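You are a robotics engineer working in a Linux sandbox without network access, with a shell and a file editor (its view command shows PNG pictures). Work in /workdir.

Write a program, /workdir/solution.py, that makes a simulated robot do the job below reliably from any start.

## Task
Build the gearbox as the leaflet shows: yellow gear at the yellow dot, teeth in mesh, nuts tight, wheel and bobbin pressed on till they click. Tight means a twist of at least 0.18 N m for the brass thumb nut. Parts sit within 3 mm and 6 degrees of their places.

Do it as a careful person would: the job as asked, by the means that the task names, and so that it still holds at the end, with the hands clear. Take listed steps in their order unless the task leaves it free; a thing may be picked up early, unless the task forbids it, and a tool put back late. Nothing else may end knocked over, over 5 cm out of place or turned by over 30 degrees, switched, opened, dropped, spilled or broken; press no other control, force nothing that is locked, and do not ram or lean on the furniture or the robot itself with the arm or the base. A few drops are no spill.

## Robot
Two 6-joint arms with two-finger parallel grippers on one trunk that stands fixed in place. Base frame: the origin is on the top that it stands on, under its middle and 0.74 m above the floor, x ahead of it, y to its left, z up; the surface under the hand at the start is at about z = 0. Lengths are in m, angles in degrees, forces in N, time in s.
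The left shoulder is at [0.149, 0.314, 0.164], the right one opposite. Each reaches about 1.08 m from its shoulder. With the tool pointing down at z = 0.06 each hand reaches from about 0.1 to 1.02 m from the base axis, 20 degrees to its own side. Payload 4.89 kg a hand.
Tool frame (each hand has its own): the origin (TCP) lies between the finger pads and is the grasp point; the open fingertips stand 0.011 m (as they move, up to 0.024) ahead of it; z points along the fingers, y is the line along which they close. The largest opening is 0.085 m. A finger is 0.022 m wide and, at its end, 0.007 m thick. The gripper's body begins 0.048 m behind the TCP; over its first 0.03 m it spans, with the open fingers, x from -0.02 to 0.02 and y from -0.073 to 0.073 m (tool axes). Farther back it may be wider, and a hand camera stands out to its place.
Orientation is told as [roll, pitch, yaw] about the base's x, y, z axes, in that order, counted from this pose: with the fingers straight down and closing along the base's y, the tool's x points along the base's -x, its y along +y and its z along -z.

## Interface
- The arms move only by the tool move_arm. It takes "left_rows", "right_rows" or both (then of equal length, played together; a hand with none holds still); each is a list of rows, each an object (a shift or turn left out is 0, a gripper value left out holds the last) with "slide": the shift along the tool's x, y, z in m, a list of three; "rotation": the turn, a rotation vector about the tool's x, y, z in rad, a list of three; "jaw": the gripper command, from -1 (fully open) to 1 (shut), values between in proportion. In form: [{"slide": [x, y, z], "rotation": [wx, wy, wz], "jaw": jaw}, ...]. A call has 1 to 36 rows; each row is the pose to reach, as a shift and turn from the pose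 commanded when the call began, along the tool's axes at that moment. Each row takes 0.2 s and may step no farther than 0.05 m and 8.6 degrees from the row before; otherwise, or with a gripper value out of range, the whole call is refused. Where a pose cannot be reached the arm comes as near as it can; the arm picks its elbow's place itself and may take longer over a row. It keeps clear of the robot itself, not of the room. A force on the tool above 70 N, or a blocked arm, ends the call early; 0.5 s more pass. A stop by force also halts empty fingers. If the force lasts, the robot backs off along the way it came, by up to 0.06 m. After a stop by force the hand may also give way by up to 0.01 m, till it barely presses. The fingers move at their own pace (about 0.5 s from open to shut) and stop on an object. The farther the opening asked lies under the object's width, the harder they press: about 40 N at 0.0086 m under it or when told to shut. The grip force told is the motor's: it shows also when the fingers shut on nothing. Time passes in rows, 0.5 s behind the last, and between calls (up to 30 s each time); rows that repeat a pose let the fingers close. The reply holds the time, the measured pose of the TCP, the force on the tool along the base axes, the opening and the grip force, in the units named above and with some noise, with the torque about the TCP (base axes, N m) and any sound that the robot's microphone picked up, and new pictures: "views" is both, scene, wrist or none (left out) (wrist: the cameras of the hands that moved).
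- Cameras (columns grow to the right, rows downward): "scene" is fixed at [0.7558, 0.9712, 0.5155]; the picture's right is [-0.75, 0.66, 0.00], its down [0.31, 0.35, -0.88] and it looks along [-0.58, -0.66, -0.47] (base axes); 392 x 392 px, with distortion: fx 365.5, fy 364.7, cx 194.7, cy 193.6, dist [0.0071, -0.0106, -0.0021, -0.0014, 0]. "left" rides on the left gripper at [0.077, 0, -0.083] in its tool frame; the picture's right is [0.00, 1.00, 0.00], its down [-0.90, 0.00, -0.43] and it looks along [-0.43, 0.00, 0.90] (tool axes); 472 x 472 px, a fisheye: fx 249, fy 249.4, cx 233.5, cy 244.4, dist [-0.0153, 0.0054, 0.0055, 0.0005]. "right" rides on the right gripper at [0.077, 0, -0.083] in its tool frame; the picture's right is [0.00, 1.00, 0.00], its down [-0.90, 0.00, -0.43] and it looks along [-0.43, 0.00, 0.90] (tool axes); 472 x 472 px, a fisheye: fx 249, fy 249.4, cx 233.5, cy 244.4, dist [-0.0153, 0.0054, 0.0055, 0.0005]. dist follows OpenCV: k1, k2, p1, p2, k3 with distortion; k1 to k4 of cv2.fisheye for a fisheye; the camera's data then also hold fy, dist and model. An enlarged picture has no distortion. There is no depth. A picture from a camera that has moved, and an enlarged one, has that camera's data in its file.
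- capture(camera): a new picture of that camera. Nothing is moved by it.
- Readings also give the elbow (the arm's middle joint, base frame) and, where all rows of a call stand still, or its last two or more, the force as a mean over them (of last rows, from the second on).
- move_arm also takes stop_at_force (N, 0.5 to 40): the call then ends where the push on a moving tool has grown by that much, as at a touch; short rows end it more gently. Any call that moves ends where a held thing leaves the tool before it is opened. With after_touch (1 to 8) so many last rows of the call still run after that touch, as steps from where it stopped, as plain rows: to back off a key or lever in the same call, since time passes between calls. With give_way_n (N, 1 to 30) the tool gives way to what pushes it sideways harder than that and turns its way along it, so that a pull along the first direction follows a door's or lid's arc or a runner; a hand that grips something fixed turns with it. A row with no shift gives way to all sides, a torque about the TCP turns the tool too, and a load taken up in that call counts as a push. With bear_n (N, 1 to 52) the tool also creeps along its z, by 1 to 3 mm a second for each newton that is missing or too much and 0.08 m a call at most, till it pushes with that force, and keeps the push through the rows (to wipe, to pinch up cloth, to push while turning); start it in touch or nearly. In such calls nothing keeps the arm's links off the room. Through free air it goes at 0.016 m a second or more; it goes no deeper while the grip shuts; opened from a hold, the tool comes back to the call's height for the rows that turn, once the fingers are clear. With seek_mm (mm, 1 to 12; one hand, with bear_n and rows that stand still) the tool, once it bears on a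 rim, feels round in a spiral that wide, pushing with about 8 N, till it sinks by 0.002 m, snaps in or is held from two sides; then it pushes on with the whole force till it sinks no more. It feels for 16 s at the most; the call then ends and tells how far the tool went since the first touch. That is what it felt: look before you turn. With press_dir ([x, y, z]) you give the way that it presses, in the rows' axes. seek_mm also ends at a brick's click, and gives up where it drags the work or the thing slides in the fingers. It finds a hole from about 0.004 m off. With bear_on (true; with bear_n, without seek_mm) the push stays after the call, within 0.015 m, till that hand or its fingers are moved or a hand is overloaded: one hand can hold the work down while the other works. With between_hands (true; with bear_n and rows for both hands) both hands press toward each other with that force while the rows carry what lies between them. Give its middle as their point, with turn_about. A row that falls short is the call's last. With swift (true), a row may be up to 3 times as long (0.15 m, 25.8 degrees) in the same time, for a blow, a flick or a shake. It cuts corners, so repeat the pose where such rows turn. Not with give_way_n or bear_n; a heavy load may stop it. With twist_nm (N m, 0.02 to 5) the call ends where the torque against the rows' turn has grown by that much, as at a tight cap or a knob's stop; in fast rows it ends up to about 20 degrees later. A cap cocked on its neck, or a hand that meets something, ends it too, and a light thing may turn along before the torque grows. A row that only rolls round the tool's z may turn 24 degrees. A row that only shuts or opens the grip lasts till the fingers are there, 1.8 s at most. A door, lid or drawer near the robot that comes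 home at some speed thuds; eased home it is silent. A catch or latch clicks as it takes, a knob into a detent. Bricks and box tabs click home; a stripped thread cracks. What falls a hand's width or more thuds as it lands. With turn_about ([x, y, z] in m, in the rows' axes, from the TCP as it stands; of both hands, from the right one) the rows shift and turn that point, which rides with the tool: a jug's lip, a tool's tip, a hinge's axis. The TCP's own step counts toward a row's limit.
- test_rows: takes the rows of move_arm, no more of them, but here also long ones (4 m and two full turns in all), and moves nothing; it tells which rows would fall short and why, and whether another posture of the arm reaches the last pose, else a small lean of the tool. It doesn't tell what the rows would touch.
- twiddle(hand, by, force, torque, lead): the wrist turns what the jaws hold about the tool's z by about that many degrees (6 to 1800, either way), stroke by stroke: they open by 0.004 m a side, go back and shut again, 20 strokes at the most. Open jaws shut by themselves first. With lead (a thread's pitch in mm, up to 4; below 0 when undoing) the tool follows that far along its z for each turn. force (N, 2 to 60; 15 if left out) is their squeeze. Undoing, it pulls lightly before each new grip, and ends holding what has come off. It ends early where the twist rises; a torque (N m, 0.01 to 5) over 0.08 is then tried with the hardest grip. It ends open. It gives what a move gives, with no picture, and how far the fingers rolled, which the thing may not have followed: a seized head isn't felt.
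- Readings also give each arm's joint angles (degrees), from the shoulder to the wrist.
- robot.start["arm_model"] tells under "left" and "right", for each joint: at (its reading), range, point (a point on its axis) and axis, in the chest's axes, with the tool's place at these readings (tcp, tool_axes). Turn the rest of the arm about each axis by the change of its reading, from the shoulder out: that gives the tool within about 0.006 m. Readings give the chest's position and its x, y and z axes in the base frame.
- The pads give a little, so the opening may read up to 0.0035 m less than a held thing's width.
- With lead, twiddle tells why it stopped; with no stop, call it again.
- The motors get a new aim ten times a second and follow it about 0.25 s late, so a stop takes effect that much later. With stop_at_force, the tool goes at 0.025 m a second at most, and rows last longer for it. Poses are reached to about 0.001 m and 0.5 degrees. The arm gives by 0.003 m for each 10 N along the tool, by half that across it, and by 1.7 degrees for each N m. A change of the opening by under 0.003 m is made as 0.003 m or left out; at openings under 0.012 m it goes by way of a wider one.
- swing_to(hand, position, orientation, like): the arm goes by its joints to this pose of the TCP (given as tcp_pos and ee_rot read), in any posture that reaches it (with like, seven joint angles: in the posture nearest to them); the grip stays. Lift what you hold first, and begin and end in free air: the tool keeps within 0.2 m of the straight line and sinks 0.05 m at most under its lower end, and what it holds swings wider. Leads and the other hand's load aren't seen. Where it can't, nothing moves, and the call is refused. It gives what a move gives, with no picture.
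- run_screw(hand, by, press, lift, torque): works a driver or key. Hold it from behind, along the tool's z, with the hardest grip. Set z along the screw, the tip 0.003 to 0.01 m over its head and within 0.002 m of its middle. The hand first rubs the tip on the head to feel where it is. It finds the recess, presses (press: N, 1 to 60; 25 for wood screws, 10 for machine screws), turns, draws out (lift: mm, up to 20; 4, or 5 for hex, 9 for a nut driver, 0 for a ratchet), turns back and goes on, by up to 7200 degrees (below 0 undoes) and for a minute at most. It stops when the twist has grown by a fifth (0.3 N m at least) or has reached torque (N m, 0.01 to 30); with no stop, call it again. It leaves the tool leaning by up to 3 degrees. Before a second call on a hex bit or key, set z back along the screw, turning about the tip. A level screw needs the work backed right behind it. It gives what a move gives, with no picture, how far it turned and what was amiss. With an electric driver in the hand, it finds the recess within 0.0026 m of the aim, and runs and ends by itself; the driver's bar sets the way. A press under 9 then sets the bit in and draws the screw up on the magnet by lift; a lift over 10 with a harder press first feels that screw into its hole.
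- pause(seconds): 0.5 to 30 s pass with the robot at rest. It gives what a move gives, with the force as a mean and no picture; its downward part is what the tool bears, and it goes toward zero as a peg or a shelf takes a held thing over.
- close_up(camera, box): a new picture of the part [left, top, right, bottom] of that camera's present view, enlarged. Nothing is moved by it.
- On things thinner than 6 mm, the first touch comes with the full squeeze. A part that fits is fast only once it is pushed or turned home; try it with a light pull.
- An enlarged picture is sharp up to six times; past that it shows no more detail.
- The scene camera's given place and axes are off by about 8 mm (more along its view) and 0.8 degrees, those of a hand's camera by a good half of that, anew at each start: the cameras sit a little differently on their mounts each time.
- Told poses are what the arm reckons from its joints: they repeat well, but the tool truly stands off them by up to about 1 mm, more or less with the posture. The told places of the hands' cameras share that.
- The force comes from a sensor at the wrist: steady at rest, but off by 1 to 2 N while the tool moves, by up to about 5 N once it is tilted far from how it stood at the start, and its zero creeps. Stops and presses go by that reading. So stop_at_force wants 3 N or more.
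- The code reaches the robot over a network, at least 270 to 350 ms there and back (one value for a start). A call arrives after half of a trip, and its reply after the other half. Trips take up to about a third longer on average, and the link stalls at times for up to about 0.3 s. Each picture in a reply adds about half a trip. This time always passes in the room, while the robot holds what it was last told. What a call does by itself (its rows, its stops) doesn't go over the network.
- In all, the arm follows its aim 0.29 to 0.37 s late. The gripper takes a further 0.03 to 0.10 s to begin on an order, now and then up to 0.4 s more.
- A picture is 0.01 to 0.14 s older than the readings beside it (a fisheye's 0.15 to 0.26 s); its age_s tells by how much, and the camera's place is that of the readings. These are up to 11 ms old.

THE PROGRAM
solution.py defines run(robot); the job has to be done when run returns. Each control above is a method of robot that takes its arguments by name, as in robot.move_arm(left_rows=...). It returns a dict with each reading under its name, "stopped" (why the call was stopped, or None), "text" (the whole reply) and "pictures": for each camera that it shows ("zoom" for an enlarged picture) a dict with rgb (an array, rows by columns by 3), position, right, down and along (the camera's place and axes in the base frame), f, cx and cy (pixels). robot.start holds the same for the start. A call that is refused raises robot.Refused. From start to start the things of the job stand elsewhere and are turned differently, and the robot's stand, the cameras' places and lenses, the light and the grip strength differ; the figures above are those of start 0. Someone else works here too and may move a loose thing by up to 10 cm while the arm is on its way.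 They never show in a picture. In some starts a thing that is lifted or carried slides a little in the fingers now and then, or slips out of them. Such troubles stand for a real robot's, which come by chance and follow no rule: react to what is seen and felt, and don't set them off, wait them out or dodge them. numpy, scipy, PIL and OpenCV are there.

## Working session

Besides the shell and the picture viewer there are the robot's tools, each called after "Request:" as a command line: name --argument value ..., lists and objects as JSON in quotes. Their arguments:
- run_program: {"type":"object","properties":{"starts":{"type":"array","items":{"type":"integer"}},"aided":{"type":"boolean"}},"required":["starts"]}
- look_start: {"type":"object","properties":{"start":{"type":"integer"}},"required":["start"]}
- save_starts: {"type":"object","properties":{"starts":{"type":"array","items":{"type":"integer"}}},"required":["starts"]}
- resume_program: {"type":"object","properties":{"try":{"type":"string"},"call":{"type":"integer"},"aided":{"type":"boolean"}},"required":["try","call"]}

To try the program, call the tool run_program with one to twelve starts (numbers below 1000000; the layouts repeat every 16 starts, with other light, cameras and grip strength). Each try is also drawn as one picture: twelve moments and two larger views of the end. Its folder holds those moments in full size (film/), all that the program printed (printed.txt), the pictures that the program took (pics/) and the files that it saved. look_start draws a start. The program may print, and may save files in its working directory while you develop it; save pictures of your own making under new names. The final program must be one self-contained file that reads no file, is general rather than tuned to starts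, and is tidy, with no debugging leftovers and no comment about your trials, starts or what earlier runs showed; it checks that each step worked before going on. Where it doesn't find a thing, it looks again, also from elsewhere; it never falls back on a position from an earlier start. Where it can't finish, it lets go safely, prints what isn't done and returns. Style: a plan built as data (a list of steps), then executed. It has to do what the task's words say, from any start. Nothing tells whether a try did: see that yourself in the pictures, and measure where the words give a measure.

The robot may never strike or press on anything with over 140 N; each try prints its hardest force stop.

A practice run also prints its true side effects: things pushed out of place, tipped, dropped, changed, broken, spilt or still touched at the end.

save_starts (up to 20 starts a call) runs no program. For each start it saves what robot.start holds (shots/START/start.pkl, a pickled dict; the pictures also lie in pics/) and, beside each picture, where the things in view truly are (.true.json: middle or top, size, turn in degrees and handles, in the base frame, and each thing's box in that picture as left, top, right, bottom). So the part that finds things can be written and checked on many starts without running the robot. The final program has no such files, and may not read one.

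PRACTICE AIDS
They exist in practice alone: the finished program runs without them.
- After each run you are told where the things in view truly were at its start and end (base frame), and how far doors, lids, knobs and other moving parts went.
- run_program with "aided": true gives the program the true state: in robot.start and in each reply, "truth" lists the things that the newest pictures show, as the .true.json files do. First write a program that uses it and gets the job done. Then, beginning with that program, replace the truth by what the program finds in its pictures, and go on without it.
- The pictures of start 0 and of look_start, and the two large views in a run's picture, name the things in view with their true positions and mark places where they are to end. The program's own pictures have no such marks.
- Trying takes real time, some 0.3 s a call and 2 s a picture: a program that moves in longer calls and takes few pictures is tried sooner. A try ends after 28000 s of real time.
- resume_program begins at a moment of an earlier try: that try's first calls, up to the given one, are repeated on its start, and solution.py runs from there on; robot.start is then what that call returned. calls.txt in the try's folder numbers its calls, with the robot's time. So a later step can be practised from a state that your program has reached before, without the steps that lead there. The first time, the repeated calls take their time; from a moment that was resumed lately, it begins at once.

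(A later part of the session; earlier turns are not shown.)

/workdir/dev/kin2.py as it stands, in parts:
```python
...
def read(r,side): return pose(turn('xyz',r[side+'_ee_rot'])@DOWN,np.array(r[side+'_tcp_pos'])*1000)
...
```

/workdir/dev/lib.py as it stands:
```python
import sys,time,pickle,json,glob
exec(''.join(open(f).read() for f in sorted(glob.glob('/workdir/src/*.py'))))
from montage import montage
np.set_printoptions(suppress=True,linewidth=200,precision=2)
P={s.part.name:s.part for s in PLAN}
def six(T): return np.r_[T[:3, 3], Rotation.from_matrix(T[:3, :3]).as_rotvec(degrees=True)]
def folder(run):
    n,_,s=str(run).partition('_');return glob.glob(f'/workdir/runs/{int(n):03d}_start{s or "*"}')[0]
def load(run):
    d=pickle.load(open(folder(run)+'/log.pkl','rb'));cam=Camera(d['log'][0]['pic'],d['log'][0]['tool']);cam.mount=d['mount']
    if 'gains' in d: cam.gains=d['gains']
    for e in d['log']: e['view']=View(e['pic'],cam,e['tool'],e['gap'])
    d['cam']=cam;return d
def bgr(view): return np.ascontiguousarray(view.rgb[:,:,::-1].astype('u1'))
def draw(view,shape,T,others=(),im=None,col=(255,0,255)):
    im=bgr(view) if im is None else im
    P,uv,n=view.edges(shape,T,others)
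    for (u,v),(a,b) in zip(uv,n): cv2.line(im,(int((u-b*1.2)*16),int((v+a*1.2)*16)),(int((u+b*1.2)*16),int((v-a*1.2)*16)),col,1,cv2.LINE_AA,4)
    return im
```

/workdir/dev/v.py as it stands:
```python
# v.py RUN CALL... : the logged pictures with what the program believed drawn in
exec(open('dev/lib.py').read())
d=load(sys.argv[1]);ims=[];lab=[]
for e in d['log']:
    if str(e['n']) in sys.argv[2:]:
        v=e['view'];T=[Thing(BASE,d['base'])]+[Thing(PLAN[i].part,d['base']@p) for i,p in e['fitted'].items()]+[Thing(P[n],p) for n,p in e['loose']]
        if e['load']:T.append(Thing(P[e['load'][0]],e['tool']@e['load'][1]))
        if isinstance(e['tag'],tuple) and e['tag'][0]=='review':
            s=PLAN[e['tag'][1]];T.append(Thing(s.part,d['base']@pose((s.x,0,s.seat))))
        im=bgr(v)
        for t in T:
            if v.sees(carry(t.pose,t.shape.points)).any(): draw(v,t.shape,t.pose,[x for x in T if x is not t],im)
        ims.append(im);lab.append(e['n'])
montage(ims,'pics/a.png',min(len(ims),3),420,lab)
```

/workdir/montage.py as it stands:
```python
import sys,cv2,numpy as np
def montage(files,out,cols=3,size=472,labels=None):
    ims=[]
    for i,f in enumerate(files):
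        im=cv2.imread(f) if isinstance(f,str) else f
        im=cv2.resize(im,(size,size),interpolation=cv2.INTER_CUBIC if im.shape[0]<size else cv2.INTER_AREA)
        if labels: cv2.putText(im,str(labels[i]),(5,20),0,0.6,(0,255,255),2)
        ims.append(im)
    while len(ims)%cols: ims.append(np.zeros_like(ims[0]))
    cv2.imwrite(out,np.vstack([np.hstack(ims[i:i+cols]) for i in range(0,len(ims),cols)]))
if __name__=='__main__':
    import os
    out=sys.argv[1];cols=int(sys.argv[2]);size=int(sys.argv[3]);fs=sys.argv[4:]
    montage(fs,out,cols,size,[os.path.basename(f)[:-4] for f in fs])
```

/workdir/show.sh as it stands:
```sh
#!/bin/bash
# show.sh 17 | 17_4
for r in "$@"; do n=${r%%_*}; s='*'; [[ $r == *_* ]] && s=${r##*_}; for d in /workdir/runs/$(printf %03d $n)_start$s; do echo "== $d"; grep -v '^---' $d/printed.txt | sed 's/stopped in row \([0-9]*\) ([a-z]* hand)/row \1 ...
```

Request:
run_program --starts '[13]' --aided true

```text
start 13: the program ran to its end; ended at 206 s after 681 calls; force stops 0; side effects: none; picture: runs/020_start13/film.png
truly, at the start (base frame, m): steel axle middle [0.552, 0.417, 0.048], turned -135.0 degrees; steel axle middle [0.52, 0.385, 0.048], turned -135.0 degrees; steel axle middle [0.488, 0.354, 0.048], turned -135.0 degrees; small yellow gear middle [0.428, 0.4, 0.044], turned -135.0 degrees; blue double gear middle [0.259, 0.082, 0.027], turned -119.0 degrees; white spacer middle [0.1, 0.247, 0.009], turned -136.0 degrees; white spacer middle [0.423, 0.595, 0.006], turned -6.0 degrees; large red gear middle [0.112, 0.098, 0.038], turned -135.0 degrees; teal bridge bar middle [0.357, 0.223, 0.03], turned -135.0 degrees; brass thumb nut middle [0.382, 0.462, 0.022], turned -108.0 degrees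; brass thumb nut middle [0.038, 0.212, 0.008], turned 39.0 degrees; black hand wheel middle [0.488, 0.46, 0.023], turned -135.0 degrees; green bobbin middle [0.166, 0.025, 0.029], turned -135.0 degrees; gearbox leaflet middle [0.528, 0.127, 0.133], turned -134.0 degrees; gearbox kit board middle [0.308, 0.272, 0.015], turned -135.0 degrees; gearbox base middle [0.283, 0.297, 0.052], turned -135.0 degrees
truly, at the end (base frame, m): steel axle middle [0.552, 0.417, 0.048], turned -135.0 degrees; steel axle middle [0.52, 0.385, 0.048], turned -135.0 degrees; steel axle middle [0.488, 0.354, 0.048], turned -135.0 degrees; small yellow gear middle [0.428, 0.4, 0.044], turned -135.0 degrees; blue double gear middle [0.259, 0.082, 0.027], turned -119.0 degrees; white spacer middle [0.1, 0.247, 0.009], turned -136.0 degrees; white spacer middle [0.423, 0.595, 0.006], turned -6.0 degrees; large red gear middle [0.112, 0.098, 0.038], turned -135.0 degrees; teal bridge bar middle [0.357, 0.223, 0.03], turned -135.0 degrees; brass thumb nut middle [0.382, 0.462, 0.022], turned -108.0 degrees; brass thumb nut middle [0.038, 0.212, 0.008], turned 39.0 degrees; black hand wheel middle [0.488, 0.46, 0.023], turned -135.0 degrees; green bobbin middle [0.166, 0.025, 0.029], turned -135.0 degrees; gearbox leaflet middle [0.528, 0.127, 0.133], turned -134.0 degrees; gearbox kit board middle [0.308, 0.272, 0.015], turned -135.0 degrees; gearbox base middle [0.283, 0.297, 0.052], turned -135.0 degrees
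------------------------------------------------------------------------------------------------------------------------------------------------------------------------------------------------------------------------------------------------------------------------------------------------------------------------------------------------------------------------------------------------------------------------------------------------------------------------------------------------------------------------------------------------------------------------------------------------------------------------------------------------------------------------------------------------------------------------------------------------------------------------------------------------------------------------------------------------------------------------------------------------------------------------------------------------------------------------------------------------------------------------------------------------------------------------------------------------------------------------------------------------------------------------------------------------------------------------------------------------------------------------------------------------------------------------------------------------------------------------------------------------------------------------------------------------------------------------------------------------------------------------------------------------------------------------------------------------------------------------------------------------------------------------------------------------------------------------------------------------------------------------------------------------------------------------------------------------------------------------------------------------------------------------------------------------------------------------------------------------------------------------------------------------------------------------------------------------------------------------------------------------------------------------------------------------------------------------------------------------------------------------------------------------------------------------------------------------------------------------------------------------------------------------------------------------------------------------------------------------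---------------------------------------------------------------------------------------------------
```

```bash
cd /workdir && ./show.sh 19_30 | sed -n '7,12p;22,50p' | cut -c1-170; rm -f pics/a.png; python3 dev/v.py 19_30 52 54 56 58 124 130 135 151 175
```

```text
 [41] inspect [ 540. -396.] green bobbin -> green bobbin [ 540.6 -398.7 28.9] tilt 0 [0.77]
 [45] inspect [ 165. -138.] small yellow gear -> small yellow gear [ 165.6 -137.6 44.2] tilt 0 [0.64, 0.0]
 [49] inspect [ 116. -199.] brass thumb nut -> brass thumb nut [ 116.8 -197.7 21.9] tilt 0 [0.63]
 [54] inspect [ 304. -489.] brass thumb nut -> brass thumb nut [ 304.2 -490.2 5.6] tilt 6 [0.37, 0.58]
 [58] inspect [148. -14.] steel axle -> [0.37, 0.32]
 [62] inspect [179. -45.] steel axle -> [0.3, 0.37]
 [112] inspect [148. -14.] steel axle -> steel axle [147.4 -14. 51.3] tilt 0 [0.58]
 [116] inspect [179. -45.] steel axle -> steel axle [180.3 -46.5 51.5] tilt 0 [0.6]
axle at the yellow dot (snap 116, t 290)
 [122] picked steel axle slant 0 tool 0 middle [-0.2 0.3 32.1] gap 9.9
 [124] in hand: tool 0 lean 14 shift [ 5. -0.4 5.1] turn [-0. 13.7 -0. ] [0.5, 0.65, 0.47, 0.49, 0.5]
 [127] sight [ 0. -0.4 -1.5] spin 0 support 0.62
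 [127] lowered [ 0.8 -0. -2.1]
 [130] sight [-0.2 0.1 8.1] spin -0 support 0.33
 [132] sight [-0.4 0.2 8.7] spin -0 support 0.20
 [135] sight [ 0.3 -0.3 -2.4] spin -0 support 0.09
axle at the yellow dot: the steel axle is not in its place
 [141] base moved [0.1 0.1 0. ] [0.34, 0.34]
 [143] sight [-0.5 0.8 4.3] spin -0 support 0.14
 [145] sight [-0.1 0.6 3.3] spin 0 support 0.09
 [147] sight [ 0.3 0.1 -3.9] spin -0 support 0.05
 [151] inspect [ 232. -245.] steel axle -> steel axle [ 226.9 -239.7 55.1] tilt 13 [0.14, 0.69]
 [157] picked steel axle slant 0 tool 13 middle [ 0.4 -0.2 32.6] gap 9.9
 [159] in hand: tool 0 lean 1 shift [0.3 0.3 0. ] turn [-0.8 0.2 -0. ] [0.66]
 [161] lowered [0.5 0. 0.2]
 [164] sight [ 0.1 -0.1 -0.8] spin -0 support 0.74
middle axle (snap 164, t 389)
 [170] picked steel axle slant 0 tool 0 middle [ 0.7 -0.2 32. ] gap 9.9
 [172] in hand: tool 0 lean 1 shift [-0.9 0. 0.1] turn [-0.7 0.7 -0. ] [0.59]
 [175] sight [-0.1 -0.5 2.9] spin 0 support 0.49
 [176] move_arm {'bear_n': 13} {'stopped': None} gap 9.9 tool [-6.2 -0.6 53.4]
 [178] move_arm {'bear_n': 9, 'seek_mm': 2.5} {'stopped': None} gap 9.9 tool [-7.8 -0.2 52.1]
 [180] move_arm {'bear_n': 9, 'seek_mm': 5} {'stopped': None} gap 9.7 tool [-7.7 -7. 50.9]
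middle axle: the steel axle does not go on
 [182] weight 2.5
```

View /workdir/pics/a.png

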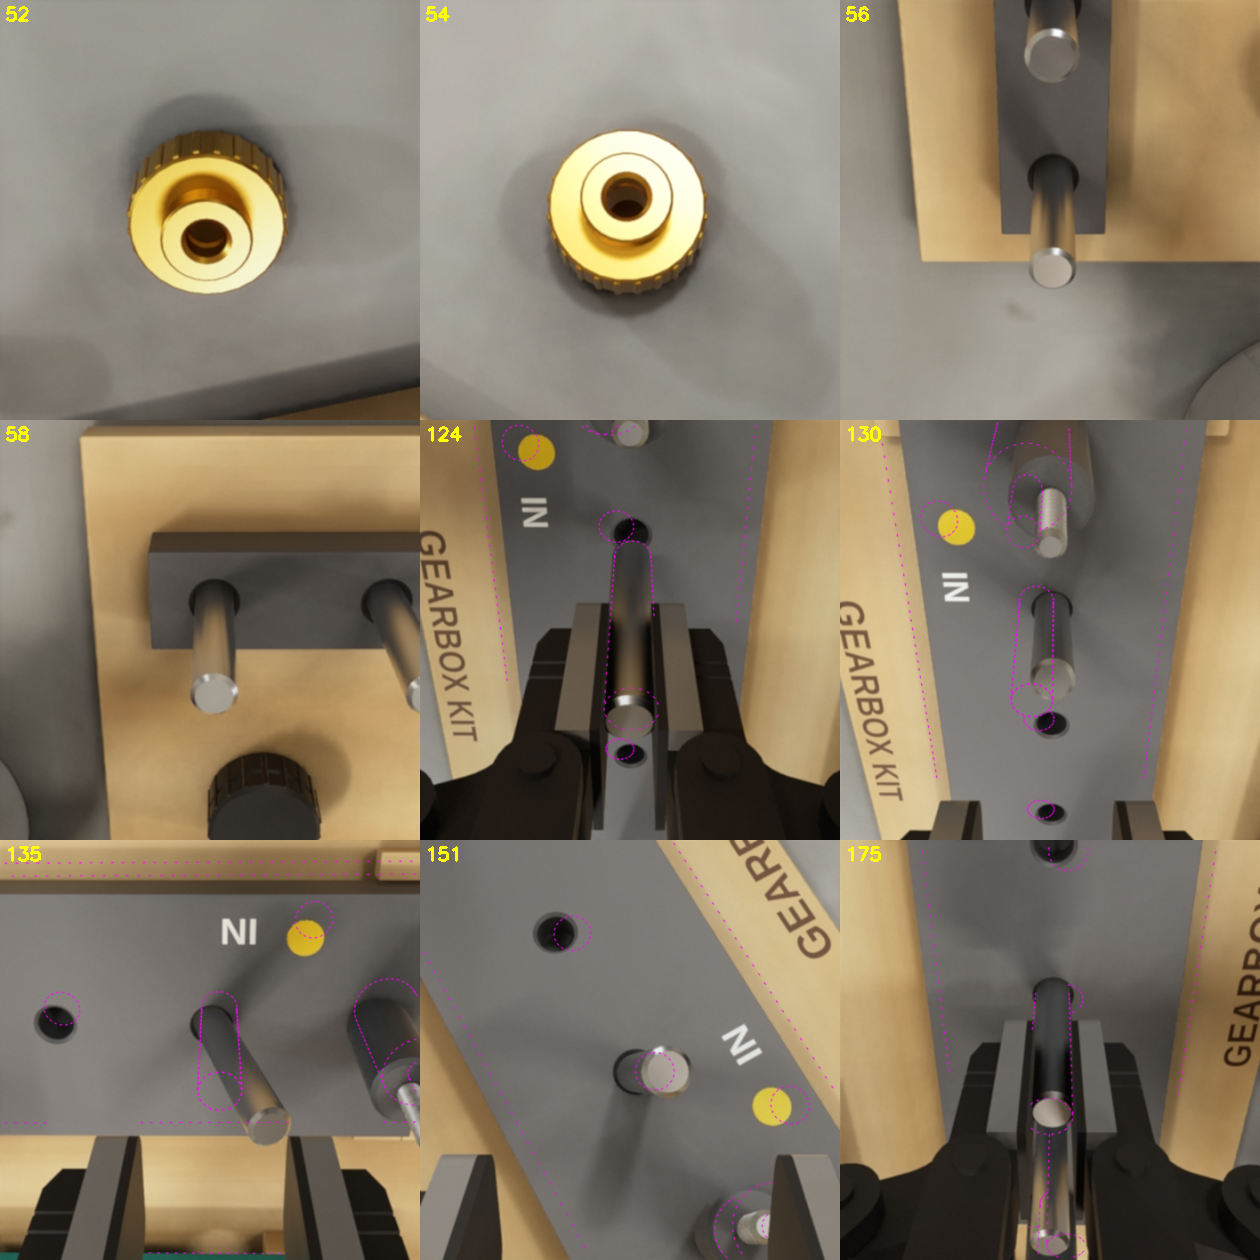

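```bash
cd /workdir && ./show.sh 19_19 | grep -A26 "^axle at the yellow dot (" | cut -c1-170; ./show.sh 19_19 | grep "inspect.*axle" | head -3;  ./show.sh 19_25 | grep "inspect.*axle" | head -3; rm -f pics/a.png; python3 - <<'E'
exec(open('dev/lib.py').read())
ims=[];lab=[]
for run,ns in (('19_19',(105,110,112,119,120,123)),('19_25',(87,90,125))):
  d=load(run)
  print([e['n'] for e in d['log'] if 100<e['n']<135])
  for e in d['log']:
    if e['n'] in ns:
        v=e['view'];im=bgr(v)
        if e['load']:draw(v,P[e['load'][0]],e['tool']@e['load'][1],[],im)
        ims.append(im);lab.append(e['n'])
montage(ims,'pics/a.png',min(len(ims),4),330,lab)
E
```

```text
axle at the yellow dot (snap 83, t 193)
axle at the yellow dot: there is no free way to where the hand is needed
 [89] inspect [148. -14.] steel axle -> steel axle [148.5 -14. 48.1] tilt 0 [0.76]
 [95] picked steel axle slant 0 tool 0 middle [-0.2 -0.1 31.9] gap 9.9
 [97] in hand: tool 0 lean 1 shift [0. 0.2 0. ] turn [-0.6 -0.2 -0. ] [0.66]
 [99] lowered [-0.1 -0.5 -0. ]
 [102] sight [ 0.1 -0.4 -0.3] spin -0 support 0.78
middle axle (snap 102, t 244)
middle axle: the steel axle is no longer where it was seen
 [112] inspect [212. -78.] steel axle -> steel axle [212.1 -78.3 44.1] tilt 0 [0.45, 0.43, 0.6]
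 [118] picked steel axle slant 0 tool 0 middle [-0.6 0.2 32.5] gap 9.9
 [120] in hand: tool 0 lean 0 shift [ 0.2 -0.1 -0. ] turn [ 0.2 -0.1 -0. ] [0.61]
 [123] sight [-0.1 -0. 14.6] spin 0 support 0.41
 [124] move_arm {'bear_n': 13} {'stopped': None} gap 9.9 tool [-7.7 1. 46.3]
middle axle: the steel axle came to no rest
 [126] weight -5.6
 [133] base moved [ 0.6 0.3 -0.1] [0.46, 0.46]
 [133] set down
 [135] in hand: tool 0 lean 1 shift [-0.9 -0. 0. ] turn [-0.1 -0.3 -0. ] [0.64]
 [142] inspect [ 322. -569.] steel axle -> steel axle [ 321.8 -569.4 30.1] tilt 0 [0.72]
 [148] picked steel axle slant 0 tool 0 middle [-0.2 0.1 31.9] gap 9.9
 [151] in hand: tool 0 lean 1 shift [-0.1 -0. 0. ] turn [-0.6 -0.2 0. ] [0.65]
 [153] lowered [-0.2 -0.7 -0. ]
 [156] sight [ 0. -0.8 0.1] spin 0 support 0.78
far axle (snap 156, t 354)
 [162] picked steel axle slant 0 tool 0 middle [ 0.6 -0.1 31.9] gap 9.9
 [164] in hand: tool 1 lean 0 shift [-0.7 0.2 -0. ] turn [-0.4 -0.3 0. ] [0.58]
 [60] inspect [148. -14.] steel axle -> steel axle [148.3 -14.1 48.1] tilt 0 [0.35, 0.39, 0.74]
 [64] inspect [180. -46.] steel axle -> steel axle [180.3 -46.1 48.1] tilt 0 [0.63]
 [70] inspect [212. -78.] steel axle -> steel axle [211.5 -77.6 44.1] tilt 0 [0.45, 0.43, 0.62]
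 [58] inspect [552. 417.] steel axle -> steel axle [551.5 417.6 47.8] tilt 0 [0.58]
 [62] inspect [520. 385.] steel axle -> steel axle [519.8 385.6 47.8] tilt 0 [0.84]
 [66] inspect [488. 353.] steel axle -> steel axle [487.8 353.7 47.8] tilt 0 [0.81]
[102, 104, 108, 110, 112, 114, 120, 123, 130, 133]
[102, 104, 106, 112, 117, 119, 125, 128, 131, 133]
```

View /workdir/pics/a.png

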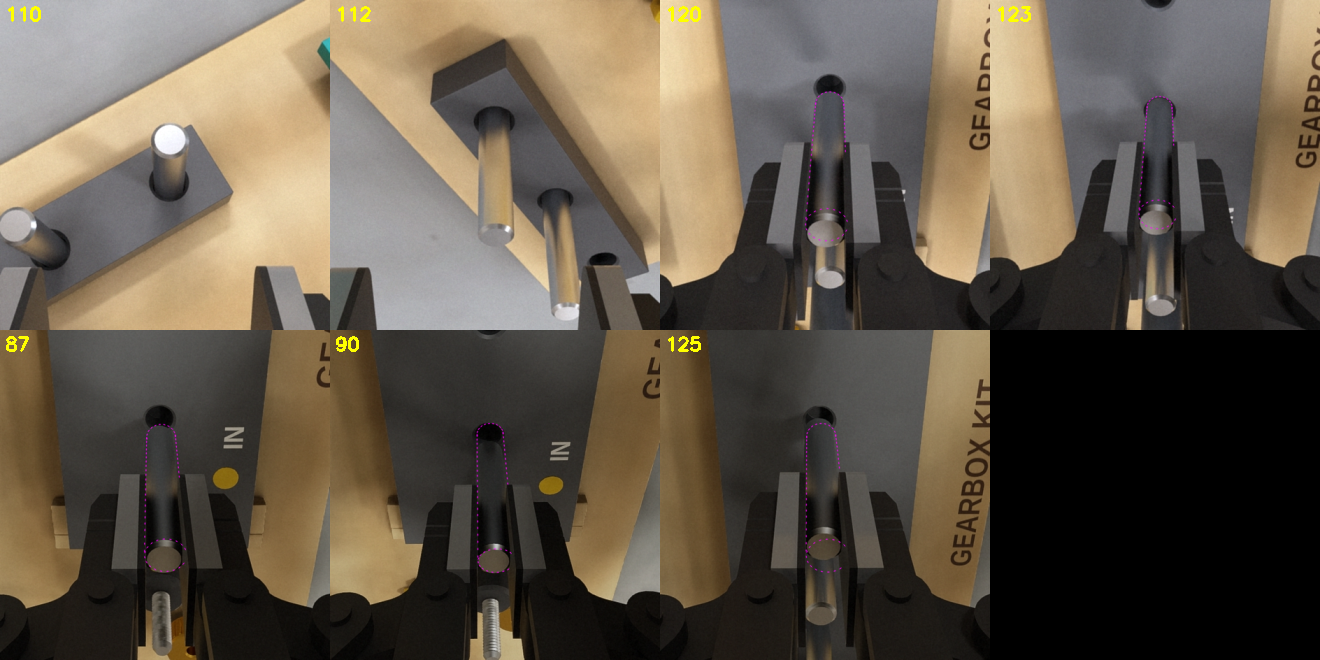

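```bash
cd /workdir; ls; wc -l src/*; cat build.sh; ls dev runs | head -80
```

```text
__pycache__
brief.sh
build.sh
dev
lay.py
montage.py
pics
runs
shots
show.sh
solution.py
src
start0
  247 src/a_geometry.py
  136 src/b_kit.py
  273 src/c_vision.py
  326 src/d_arm.py
  134 src/e_find.py
   59 src/f_grip.py
  462 src/g_job.py
 1637 total
#!/bin/bash
# build.sh -> the final program;  build.sh x1 [run call] -> with dev/debug.py and dev/x1.py (and the state of a snapshot)
cd /workdir
if [ -z "$1" ]; then cat src/*.py > solution.py; else cat src/*.py dev/debug.py dev/$1.py > solution.py; fi
if [ -n "$2" ]; then python3 - <<P >> solution.py
import pickle,glob,json
n,_,st='$2'.partition('_');f=glob.glob('runs/%03d_start%s'%(int(n),st or '*'))[0];s=pickle.load(open(f+'/snaps.pkl','rb'))[$3]
print('STATE =',s)
P
fi
python3 -m py_compile solution.py && wc -l solution.py
dev:
base0.py
cal1.py
cal2.py
debug.py
e1.py
e2.py
e3.py
e4.py
fake.py
kin.py
kin2.py
lib.py
m13.npy
m3.py
m4.py
m5.py
m6.py
m7.py
meas.py
sub.py
t1.py
t10.py
t11.py
t12.py
t13.py
t14.py
t15.py
t16.py
t17.py
t18.py
t19.py
t2.py
t3.py
t4.py
t5.py
t6.py
t7.py
t8.py
t9.py
v.py
x0.py
x1.py
x2.py
x3.py
x4.py
x5.py
x6.py

runs:
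002_start8
003_start13
004_start13
005_start13
006_start13
007_start13
008_start8
009_start8
010_start8
011_start8
012_start8
013_start8
014_start8
015_start8
016_start8
017_start13
017_start2
017_start4
018_start18
018_start20
018_start24
019_start19
019_start25
019_start26
019_start30
019_start36
019_start45
020_start13
```

```bash
cd /workdir; cat src/a_geometry.py src/b_kit.py
```

```text
"""Builds the gearbox kit as its leaflet shows.

The job is the list PLAN; class Job carries it out with the arm that stands nearest to the kit.
Parts are found in the hand camera's pictures by their colours and measured by fitting their
outlines. Lengths are in mm, angles in degrees, forces in N; poses are 4 x 4 matrices.
"""
import contextlib
import itertools
from collections import namedtuple

import cv2
import numpy as np
from scipy.spatial.transform import Rotation


class Trouble(Exception):
    """Something did not go as planned; the message says what."""


# ------------------------------------------------------------------------------------ geometry

UP = np.array([0.0, 0.0, 1.0])
FINGERS_DOWN = np.diag([-1.0, 1.0, -1.0])


def turn(axes, degrees):
    return Rotation.from_euler(axes, degrees, degrees=True).as_matrix()


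def pose(position=(0, 0, 0), rotation=np.eye(3)):
    position, rotation = np.asarray(position, float), np.asarray(rotation)
    frame = np.zeros(np.broadcast_shapes(position.shape[:-1], rotation.shape[:-2]) + (4, 4))
    frame[..., :3, :3], frame[..., :3, 3], frame[..., 3, 3] = rotation, position, 1
    return frame


def nudge(six):
    """The pose made of a shift and a rotation vector."""
    return pose(six[:3], Rotation.from_rotvec(six[3:], degrees=True).as_matrix())


def part_way(start, end, share):
    """The pose that lies this share of the straight way from one pose to another."""
    step = inverse(start) @ end
    return start @ nudge(share * np.r_[step[:3, 3], Rotation.from_matrix(step[:3, :3]).as_rotvec(degrees=True)])


def inverse(frame):
    return np.linalg.inv(frame)


def carry(frame, points):
    """Points given in a frame, as the frame's parent sees them."""
    return np.asarray(points, float) @ frame[:3, :3].T + frame[:3, 3]


def carry_each(frames, points):
    return np.einsum('nij,kj->nki', frames[:, :3, :3], points) + frames[:, None, :3, 3]


def spun(degrees, axis='z'):
    """Poses turned about one axis by each of these angles."""
    return pose(rotation=turn(axis, np.reshape(degrees, (-1, 1))).reshape(np.shape(degrees) + (3, 3)))


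def combined(*choices):
    """Every product of one pose from each of the arrays."""
    frames = np.eye(4)[None]
    for choice in choices:
        frames = (frames[:, None] @ choice.reshape(1, -1, 4, 4)).reshape(-1, 4, 4)
    return frames


def raised(frame, height):
    return pose(np.multiply.outer(height, UP)) @ frame


def backed(tool, distance):
    return tool @ pose(-distance * UP)


def facings(yaws, pitches=0):
    """The tool with its fingers down, at each yaw and pitch; a pitch over 0 lifts the camera's side."""
    return combined(spun(yaws), pose(rotation=FINGERS_DOWN), spun(pitches, 'y'))


def lean_of(axis):
    """The shortest turn that takes the upright to this direction."""
    return Rotation.from_rotvec(unit(np.cross(UP, axis) + [1e-9, 0, 0]) * between(UP, axis), degrees=True)


def dot(a, b):
    return (a * b).sum(-1)


def length(vector):
    return np.linalg.norm(vector, axis=-1)


def unit(vector):
    return vector / np.maximum(length(vector), 1e-9)[..., None]


def wrap(degrees):
    return (degrees + 180) % 360 - 180


def heading(vector):
    return np.degrees(np.arctan2(vector[..., 1], vector[..., 0]))


def compass(degrees):
    angle = np.radians(degrees)
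    return np.stack([np.cos(angle), np.sin(angle), 0 * angle], -1)


def between(a, b):
    return np.degrees(np.arccos(np.clip(dot(unit(a), unit(b)), -1, 1)))


def tilt_of(frame):
    return between(frame[..., :3, 2], UP)


def apart(a, b):
    """How far two poses lie apart: (distance, angle)."""
    cosine = (dot(a[..., :3, :3], b[..., :3, :3]).sum(-1) - 1) / 2
    return length(a[..., :3, 3] - b[..., :3, 3]), np.degrees(np.arccos(np.clip(cosine, -1, 1)))


def off_line(points, start, end):
    """How far points lie from the stretch between start and end."""
    share = np.clip(dot(points - start, end - start) / dot(end - start, end - start), 0, 1)
    return length(points - start - share[..., None] * (end - start))


def grid(xs, ys, z=0.0):
    x, y = np.meshgrid(xs, ys)
    return np.stack([x, y, np.full(x.shape, float(z))], -1)


# -------------------------------------------------------------------------------------- shapes

def circle(radius):
    count = int(np.clip(4 * radius, 16, 48))
    return radius * compass(np.arange(count) * 360 / count)[:, :2]


def oblong(half_x, half_y):
    return np.array([[half_x, half_y], [-half_x, half_y], [-half_x, -half_y], [half_x, -half_y]], float)


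def toothed(count, first, flank):
    """A gear's outline with a tooth at the angle `first`; flank lists a tooth's (radius, half width)."""
    tooth = np.array([(r, -w) for r, w in flank] + list(flank[::-1]))
    return np.vstack([tooth @ turn('z', first + 360 * k / count)[:2, :2].T for k in range(count)])


def rim(corners, z, at=(0, 0)):
    """Points along a level polygon, and its direction at each of them."""
    points, ways = [], []
    for a, b in zip(corners, np.roll(corners, -1, 0)):
        count = int(np.ceil(length(b - a) / 3))
        points += [[*(at + a + (b - a) * (k + 0.5) / count), z] for k in range(count)]
        ways += [[*unit(b - a), 0]] * count
    return np.array(points), np.array(ways)


class Prism:
    """An upright prism whose outline runs anticlockwise round the point `at`."""

    def __init__(self, corners, low, high, at=(0, 0)):
        self.corners = corners[np.argsort(heading(corners))]
        self.low, self.high, self.at = low, high, np.array(at, float)
        self.radius = length(corners).max()
        self.angles = heading(self.corners)
        self.normals = unit(np.roll(self.corners, -1, 0) - self.corners)[:, ::-1] * [1, -1]
        self.offsets = dot(self.normals, self.corners)
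        self.box = np.array([[*(self.at + corners.min(0)), low], [*(self.at + corners.max(0)), high]])
        self.vertices = np.vstack([np.c_[self.corners + self.at, np.full(len(corners), z)] for z in (low, high)])

    def distance(self, points):
        """How far points lie outside the prism; teeth count as a full round."""
        beyond = np.abs(points - self.box.mean(0)) - (self.box[1] - self.box[0]) / 2
        if len(self.corners) > 4:
            beyond = np.stack([length(points[..., :2] - self.at) - self.radius, beyond[..., 2]], -1)
        return length(np.maximum(beyond, 0)) + np.minimum(beyond.max(-1), 0)

    def flanks(self, eye):
        """Points on the upright lines where the side turns away from the eye."""
        seen = self.normals @ (eye[:2] - self.at) > self.offsets
        corners = self.corners[seen != np.roll(seen, 1)] + self.at
        count = int((self.high - self.low) / 2.5)
        heights = self.low + (np.arange(count) + 0.5) * (self.high - self.low) / max(count, 1)
        return np.c_[np.repeat(corners, count, 0), np.tile(heights, len(corners))]

    def hides(self, points, eye):
        """Which points the prism hides from the eye."""
        way = unit(eye - points) + 1e-9
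        crossings = (self.box[:, None] + [[[0.1]], [[-0.1]]] - points) / way
        enter = np.maximum(crossings.min(0).max(1), 1.2)
        leave = np.minimum(crossings.max(0).min(1), length(eye - points))
        hidden = enter < leave
        steps = enter[hidden, None] + (leave - enter)[hidden, None] * np.linspace(0.02, 0.98, 9)
        probes = points[hidden, None, :2] + steps[..., None] * way[hidden, None, :2] - self.at
        side = np.searchsorted(self.angles, heading(probes)) - 1
        hidden[hidden] = (dot(probes, self.normals[side]) < self.offsets[side] - 0.1).any(1)
        return hidden


class Shape:
    """A body made of prisms, with round marks (x, y, z, radius) such as the mouths of holes."""

    def __init__(self, prisms, marks=()):
        self.prisms = prisms
        rims = [rim(p.corners, z, p.at) for p in prisms for z in (p.low, p.high)]
        rims += [rim(circle(radius), z, np.array([x, y])) for x, y, z, radius in marks]
        self.points, self.ways = (np.vstack(column) for column in zip(*rims))
        self.vertices = np.vstack([p.vertices for p in prisms])

    def distance(self, points):
        return np.min([prism.distance(points) for prism in self.prisms], 0)

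    def hides(self, points, eye):
        return np.any([prism.hides(points, eye) for prism in self.prisms], 0)

    def edges(self, eye, most):
        """The edges that the eye sees: so many points on them at most, and their directions there."""
        flanks = np.vstack([prism.flanks(eye) for prism in self.prisms])
        points = np.vstack([self.points, flanks])
        ways = np.vstack([self.ways, np.tile(UP, (len(flanks), 1))])
        chosen = np.arange(len(points)) * 0.618034 % 1 < most / len(points)
        points, ways = points[chosen], ways[chosen]
        seen = ~self.hides(points, eye) & (length(np.cross(ways, unit(eye - points))) > 0.25)
        return points[seen], ways[seen]


def drum(radius, low, high, at=(0, 0)):
    return Prism(circle(radius), low, high, at)


def block(half_x, half_y, low, high, at=(0, 0)):
    return Prism(oblong(half_x, half_y), low, high, at)


# A shape at a pose.
Thing = namedtuple('Thing', 'shape pose')

# ------------------------------------------------------------------------------------- the kit

BOARD_HALF = (310, 110)
BOARD_TOP = 14
PLATE_TOP = 30
BASE_ON_BOARD = (0, -35)
RACK_ON_BOARD = (-230, 70)
RACK_HOLES = [(x, 70, 0) for x in (-275, -230, -185)]
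BAR_ON_BOARD = (0, 70)
BOARD = Shape([block(*BOARD_HALF, -20, BOARD_TOP)])
RACK = Shape([block(60, 14, 0, 30, RACK_ON_BOARD)])
LEVELS = (0, BOARD_TOP, 18, 26, PLATE_TOP)  # table, board, floor of the rack, rest of the bar, plate
LEAFLET = Shape([block(350, 70, -80, 310, (0, 70))])  # the room in which it may stand, leaning back
LEAFLET_ON_BOARD = pose((0, 120, 0), turn('x', -29))

# The gearbox's frame: the origin lies in the middle of the plate's top, the yellow dot toward -x.
INPUT, MIDDLE, OUTPUT = -52.5, -7.5, 37.5
STUDS = (-100, 100)
DOT = (-78, -25.9, 0)
BASE = Shape([block(114, 38, -16, 0)] + [drum(9, 0, 38.5, (x, 0)) for x in STUDS]
             + [drum(3, 38.5, 59.5, (x, 0)) for x in STUDS],
             [(x, 0, -0.5, 5.15) for x in (INPUT, MIDDLE, OUTPUT)] + [(*DOT, 5.05)])

BIG_WHEEL = toothed(20, 9, [(26.2, 2.3), (29.5, 2.1), (32.3, 1.0)])
PINION = toothed(10, 0, [(11.3, 2.0), (14.5, 2.3), (17.4, 0.8)])


class Part(Shape):
    """A kind of part. Its frame has the origin in the middle of its foot and z along its axis.

    band    where the fingers may take it: width, lowest and highest point
    tips    the height of the fingertips in the straight grip from above
    rights  the lean from which it sinks back onto its foot by itself
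    slant   the largest angle between its axis and the fingers with which it is fitted
    period  the least turn about the axis that leaves it as it was; 0 if it is round
    even    whether either end may be its foot
    rests   the other leans at which it can be put down
    """

    def __init__(self, name, colour, height, prisms, marks, band, tips, rights,
                 slant=30, period=0, even=False, rests=()):
        super().__init__(prisms, marks)
        self.name, self.colour, self.height, self.band, self.tips = name, colour, height, band, tips
        self.rights, self.slant, self.period, self.even, self.rests = rights, slant, period, even, rests
        self.width = band[0]
        self.middle = height / 2 * UP
        self.extent = length(self.vertices - self.middle).max()


def bore(*heights, radius=5.2):
    return [(0, 0, z, radius) for z in heights]


AXLE = Part('steel axle', 'steel', 60, [drum(5, 0.7, 59.3)], [],
            band=(10, 34, 60), tips=38, rights=0, slant=62, even=True, rests=(90,))
SPACER = Part('white spacer', 'white', 12, [drum(9, 0.3, 11.7)], bore(0.7, 11.3),
              band=(18, 0, 12), tips=2.5, rights=25, even=True)
BLUE = Part('blue double gear', 'blue', 26,
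            [Prism(BIG_WHEEL, 0.7, 9.7), Prism(PINION, 9.7, 23), drum(8.2, 23, 25.7)], bore(0.8, 25.4),
            band=(34, 11, 24), tips=12.5, rights=15, period=36)
RED = Part('large red gear', 'red', 47, [Prism(BIG_WHEEL, 0.5, 9.5), drum(9, 9.5, 46.2)], bore(0.8, 46.2),
           band=(18, 23, 47), tips=25, rights=15, period=18)
YELLOW = Part('small yellow gear', 'yellow', 59, [Prism(PINION, 0.5, 9.5), drum(9, 9.5, 58.3)], bore(0.8, 58.2),
              band=(18, 33, 59), tips=35, rights=5, period=36)
BAR = Part('teal bridge bar', 'teal', 8, [block(114, 16, 0, 8)],
           [(x, 0, 7, radius) for x, radius in
            ((STUDS[0], 3.5), (INPUT, 9.3), (MIDDLE, 5.3), (OUTPUT, 9.3), (STUDS[1], 3.5))],
           band=(32, 0, 8), tips=-3, rights=3, period=360)
NUT = Part('brass thumb nut', 'yellow', 16, [drum(7.5, 0.5, 5), drum(13.1, 5.5, 15.3)], bore(0.7, 15.3, radius=3.3),
           band=(26, 5, 16), tips=4, rights=10, slant=3, rests=(44, 90))
WHEEL = Part('black hand wheel', 'black', 18, [drum(17.1, 0.3, 17.2)], bore(0.8, radius=9.2),
             band=(34, 0, 18), tips=3, rights=20, rests=(90,))
BOBBIN = Part('green bobbin', 'green', 30, [drum(19, 0.3, 2.6), drum(13, 2.6, 27.4), drum(19, 27.4, 29.6)],
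              bore(0.8, radius=9.2), band=(38, 0, 30), tips=1.5, rights=15, rests=(90,))

# One step fits one part at x in the gearbox's frame. Its foot first meets the gearbox at the height
# `mouth` and slides down to `rest`; the method of Job named in `finish` takes it on to `seat`.
Step = namedtuple('Step', 'label part x mouth rest seat finish')

PLAN = [
    Step('axle at the yellow dot', AXLE, INPUT, 0, -12, -12, None),
    Step('middle axle', AXLE, MIDDLE, 0, -12, -12, None),
    Step('far axle', AXLE, OUTPUT, 0, -12, -12, None),
    Step('spacer on the far axle', SPACER, OUTPUT, 48, 0, 0, None),
    Step('blue gear on the middle axle', BLUE, MIDDLE, 48, 0, 0, None),
    Step('red gear in mesh on the far axle', RED, OUTPUT, 48, 12, 12, None),
    Step('yellow gear in mesh at the yellow dot', YELLOW, INPUT, 48, 0, 0, None),
    Step('spacer on the blue gear', SPACER, MIDDLE, 48, 26, 26, None),
    Step('bridge bar on the posts', BAR, 0, 60, 38.7, 38.7, None),
    Step('nut tight at the yellow dot', NUT, STUDS[0], 60, 52.7, 47, 'tighten'),
    Step('far nut tight', NUT, STUDS[1], 60, 52.7, 47, 'tighten'),
    Step('bobbin clicked onto the red gear', BOBBIN, OUTPUT, 59, 50.2, 49, 'press_home'),
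    Step('hand wheel clicked onto the yellow gear', WHEEL, INPUT, 59, 50.2, 49, 'press_home'),
]
PARTS = list(dict.fromkeys(step.part for step in PLAN))
TIGHT = 0.18  # N m


def middle_of(thing):
    return carry(thing.pose, thing.shape.middle)


# ------------------------------------------------------------------------------------ the hand

PAD_HALF_WIDTH = 11
PAD_LENGTH = 36
PITCHES = np.arange(-60, 71, 5)


def tip_reach(gap):
    """How far the fingertips stand ahead of the TCP at an opening."""
    return np.interp(gap, [0, 17, 30, 42.5, 55, 68.4, 85], [24, 24.2, 23.6, 22.1, 20, 16.7, 10.8])


def hand_shape(gap):
    """What the hand's camera sees of the hand, in the tool's frame."""
    tip = tip_reach(gap)
    prisms = [block(21, 40, -80, -46)]
    for side in (-1, 1):
        prisms.append(block(12, 7.5, tip - 40, tip + 1.5, (0, side * (gap / 2 + 7.5))))
        prisms.append(block(20, 30, -80, tip - 38, (0, side * (gap / 2 + 31))))
    return Shape(prisms)


def hand_balls(gap):
    """The hand as balls (x, y, z, radius) in the tool's frame, with a margin on all but the fingers."""
    tip, half = tip_reach(gap), gap / 2
    balls = [(0, 0, -115, 43), (0, 0, -150, 43), (0, 0, -195, 46), (80, 0, -93, 28), (55, 0, -108, 14)]
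    for side in (-1, 1):
        for back, thick in ((0, 7), (7, 13.5), (19, 13.5), (31, 13.5)):
            balls += [(x * PAD_HALF_WIDTH, side * (half + y), tip - back, 0) for x in (-1, 0, 1) for y in (0, thick)]
        balls += [(x, side * (half + y), tip - 48, 14) for x in (-5, 5) for y in (4, 19)]
        balls += [(0, side * (half / 2 + 39), tip / 2 - 60, 18), (0, side * 60, -72, 18),
                  (0, side * 15, -68, 24), (-57, side * 15, -78, 5), (-57, side * 15, -122, 5)]
    return np.array(balls, float)
```

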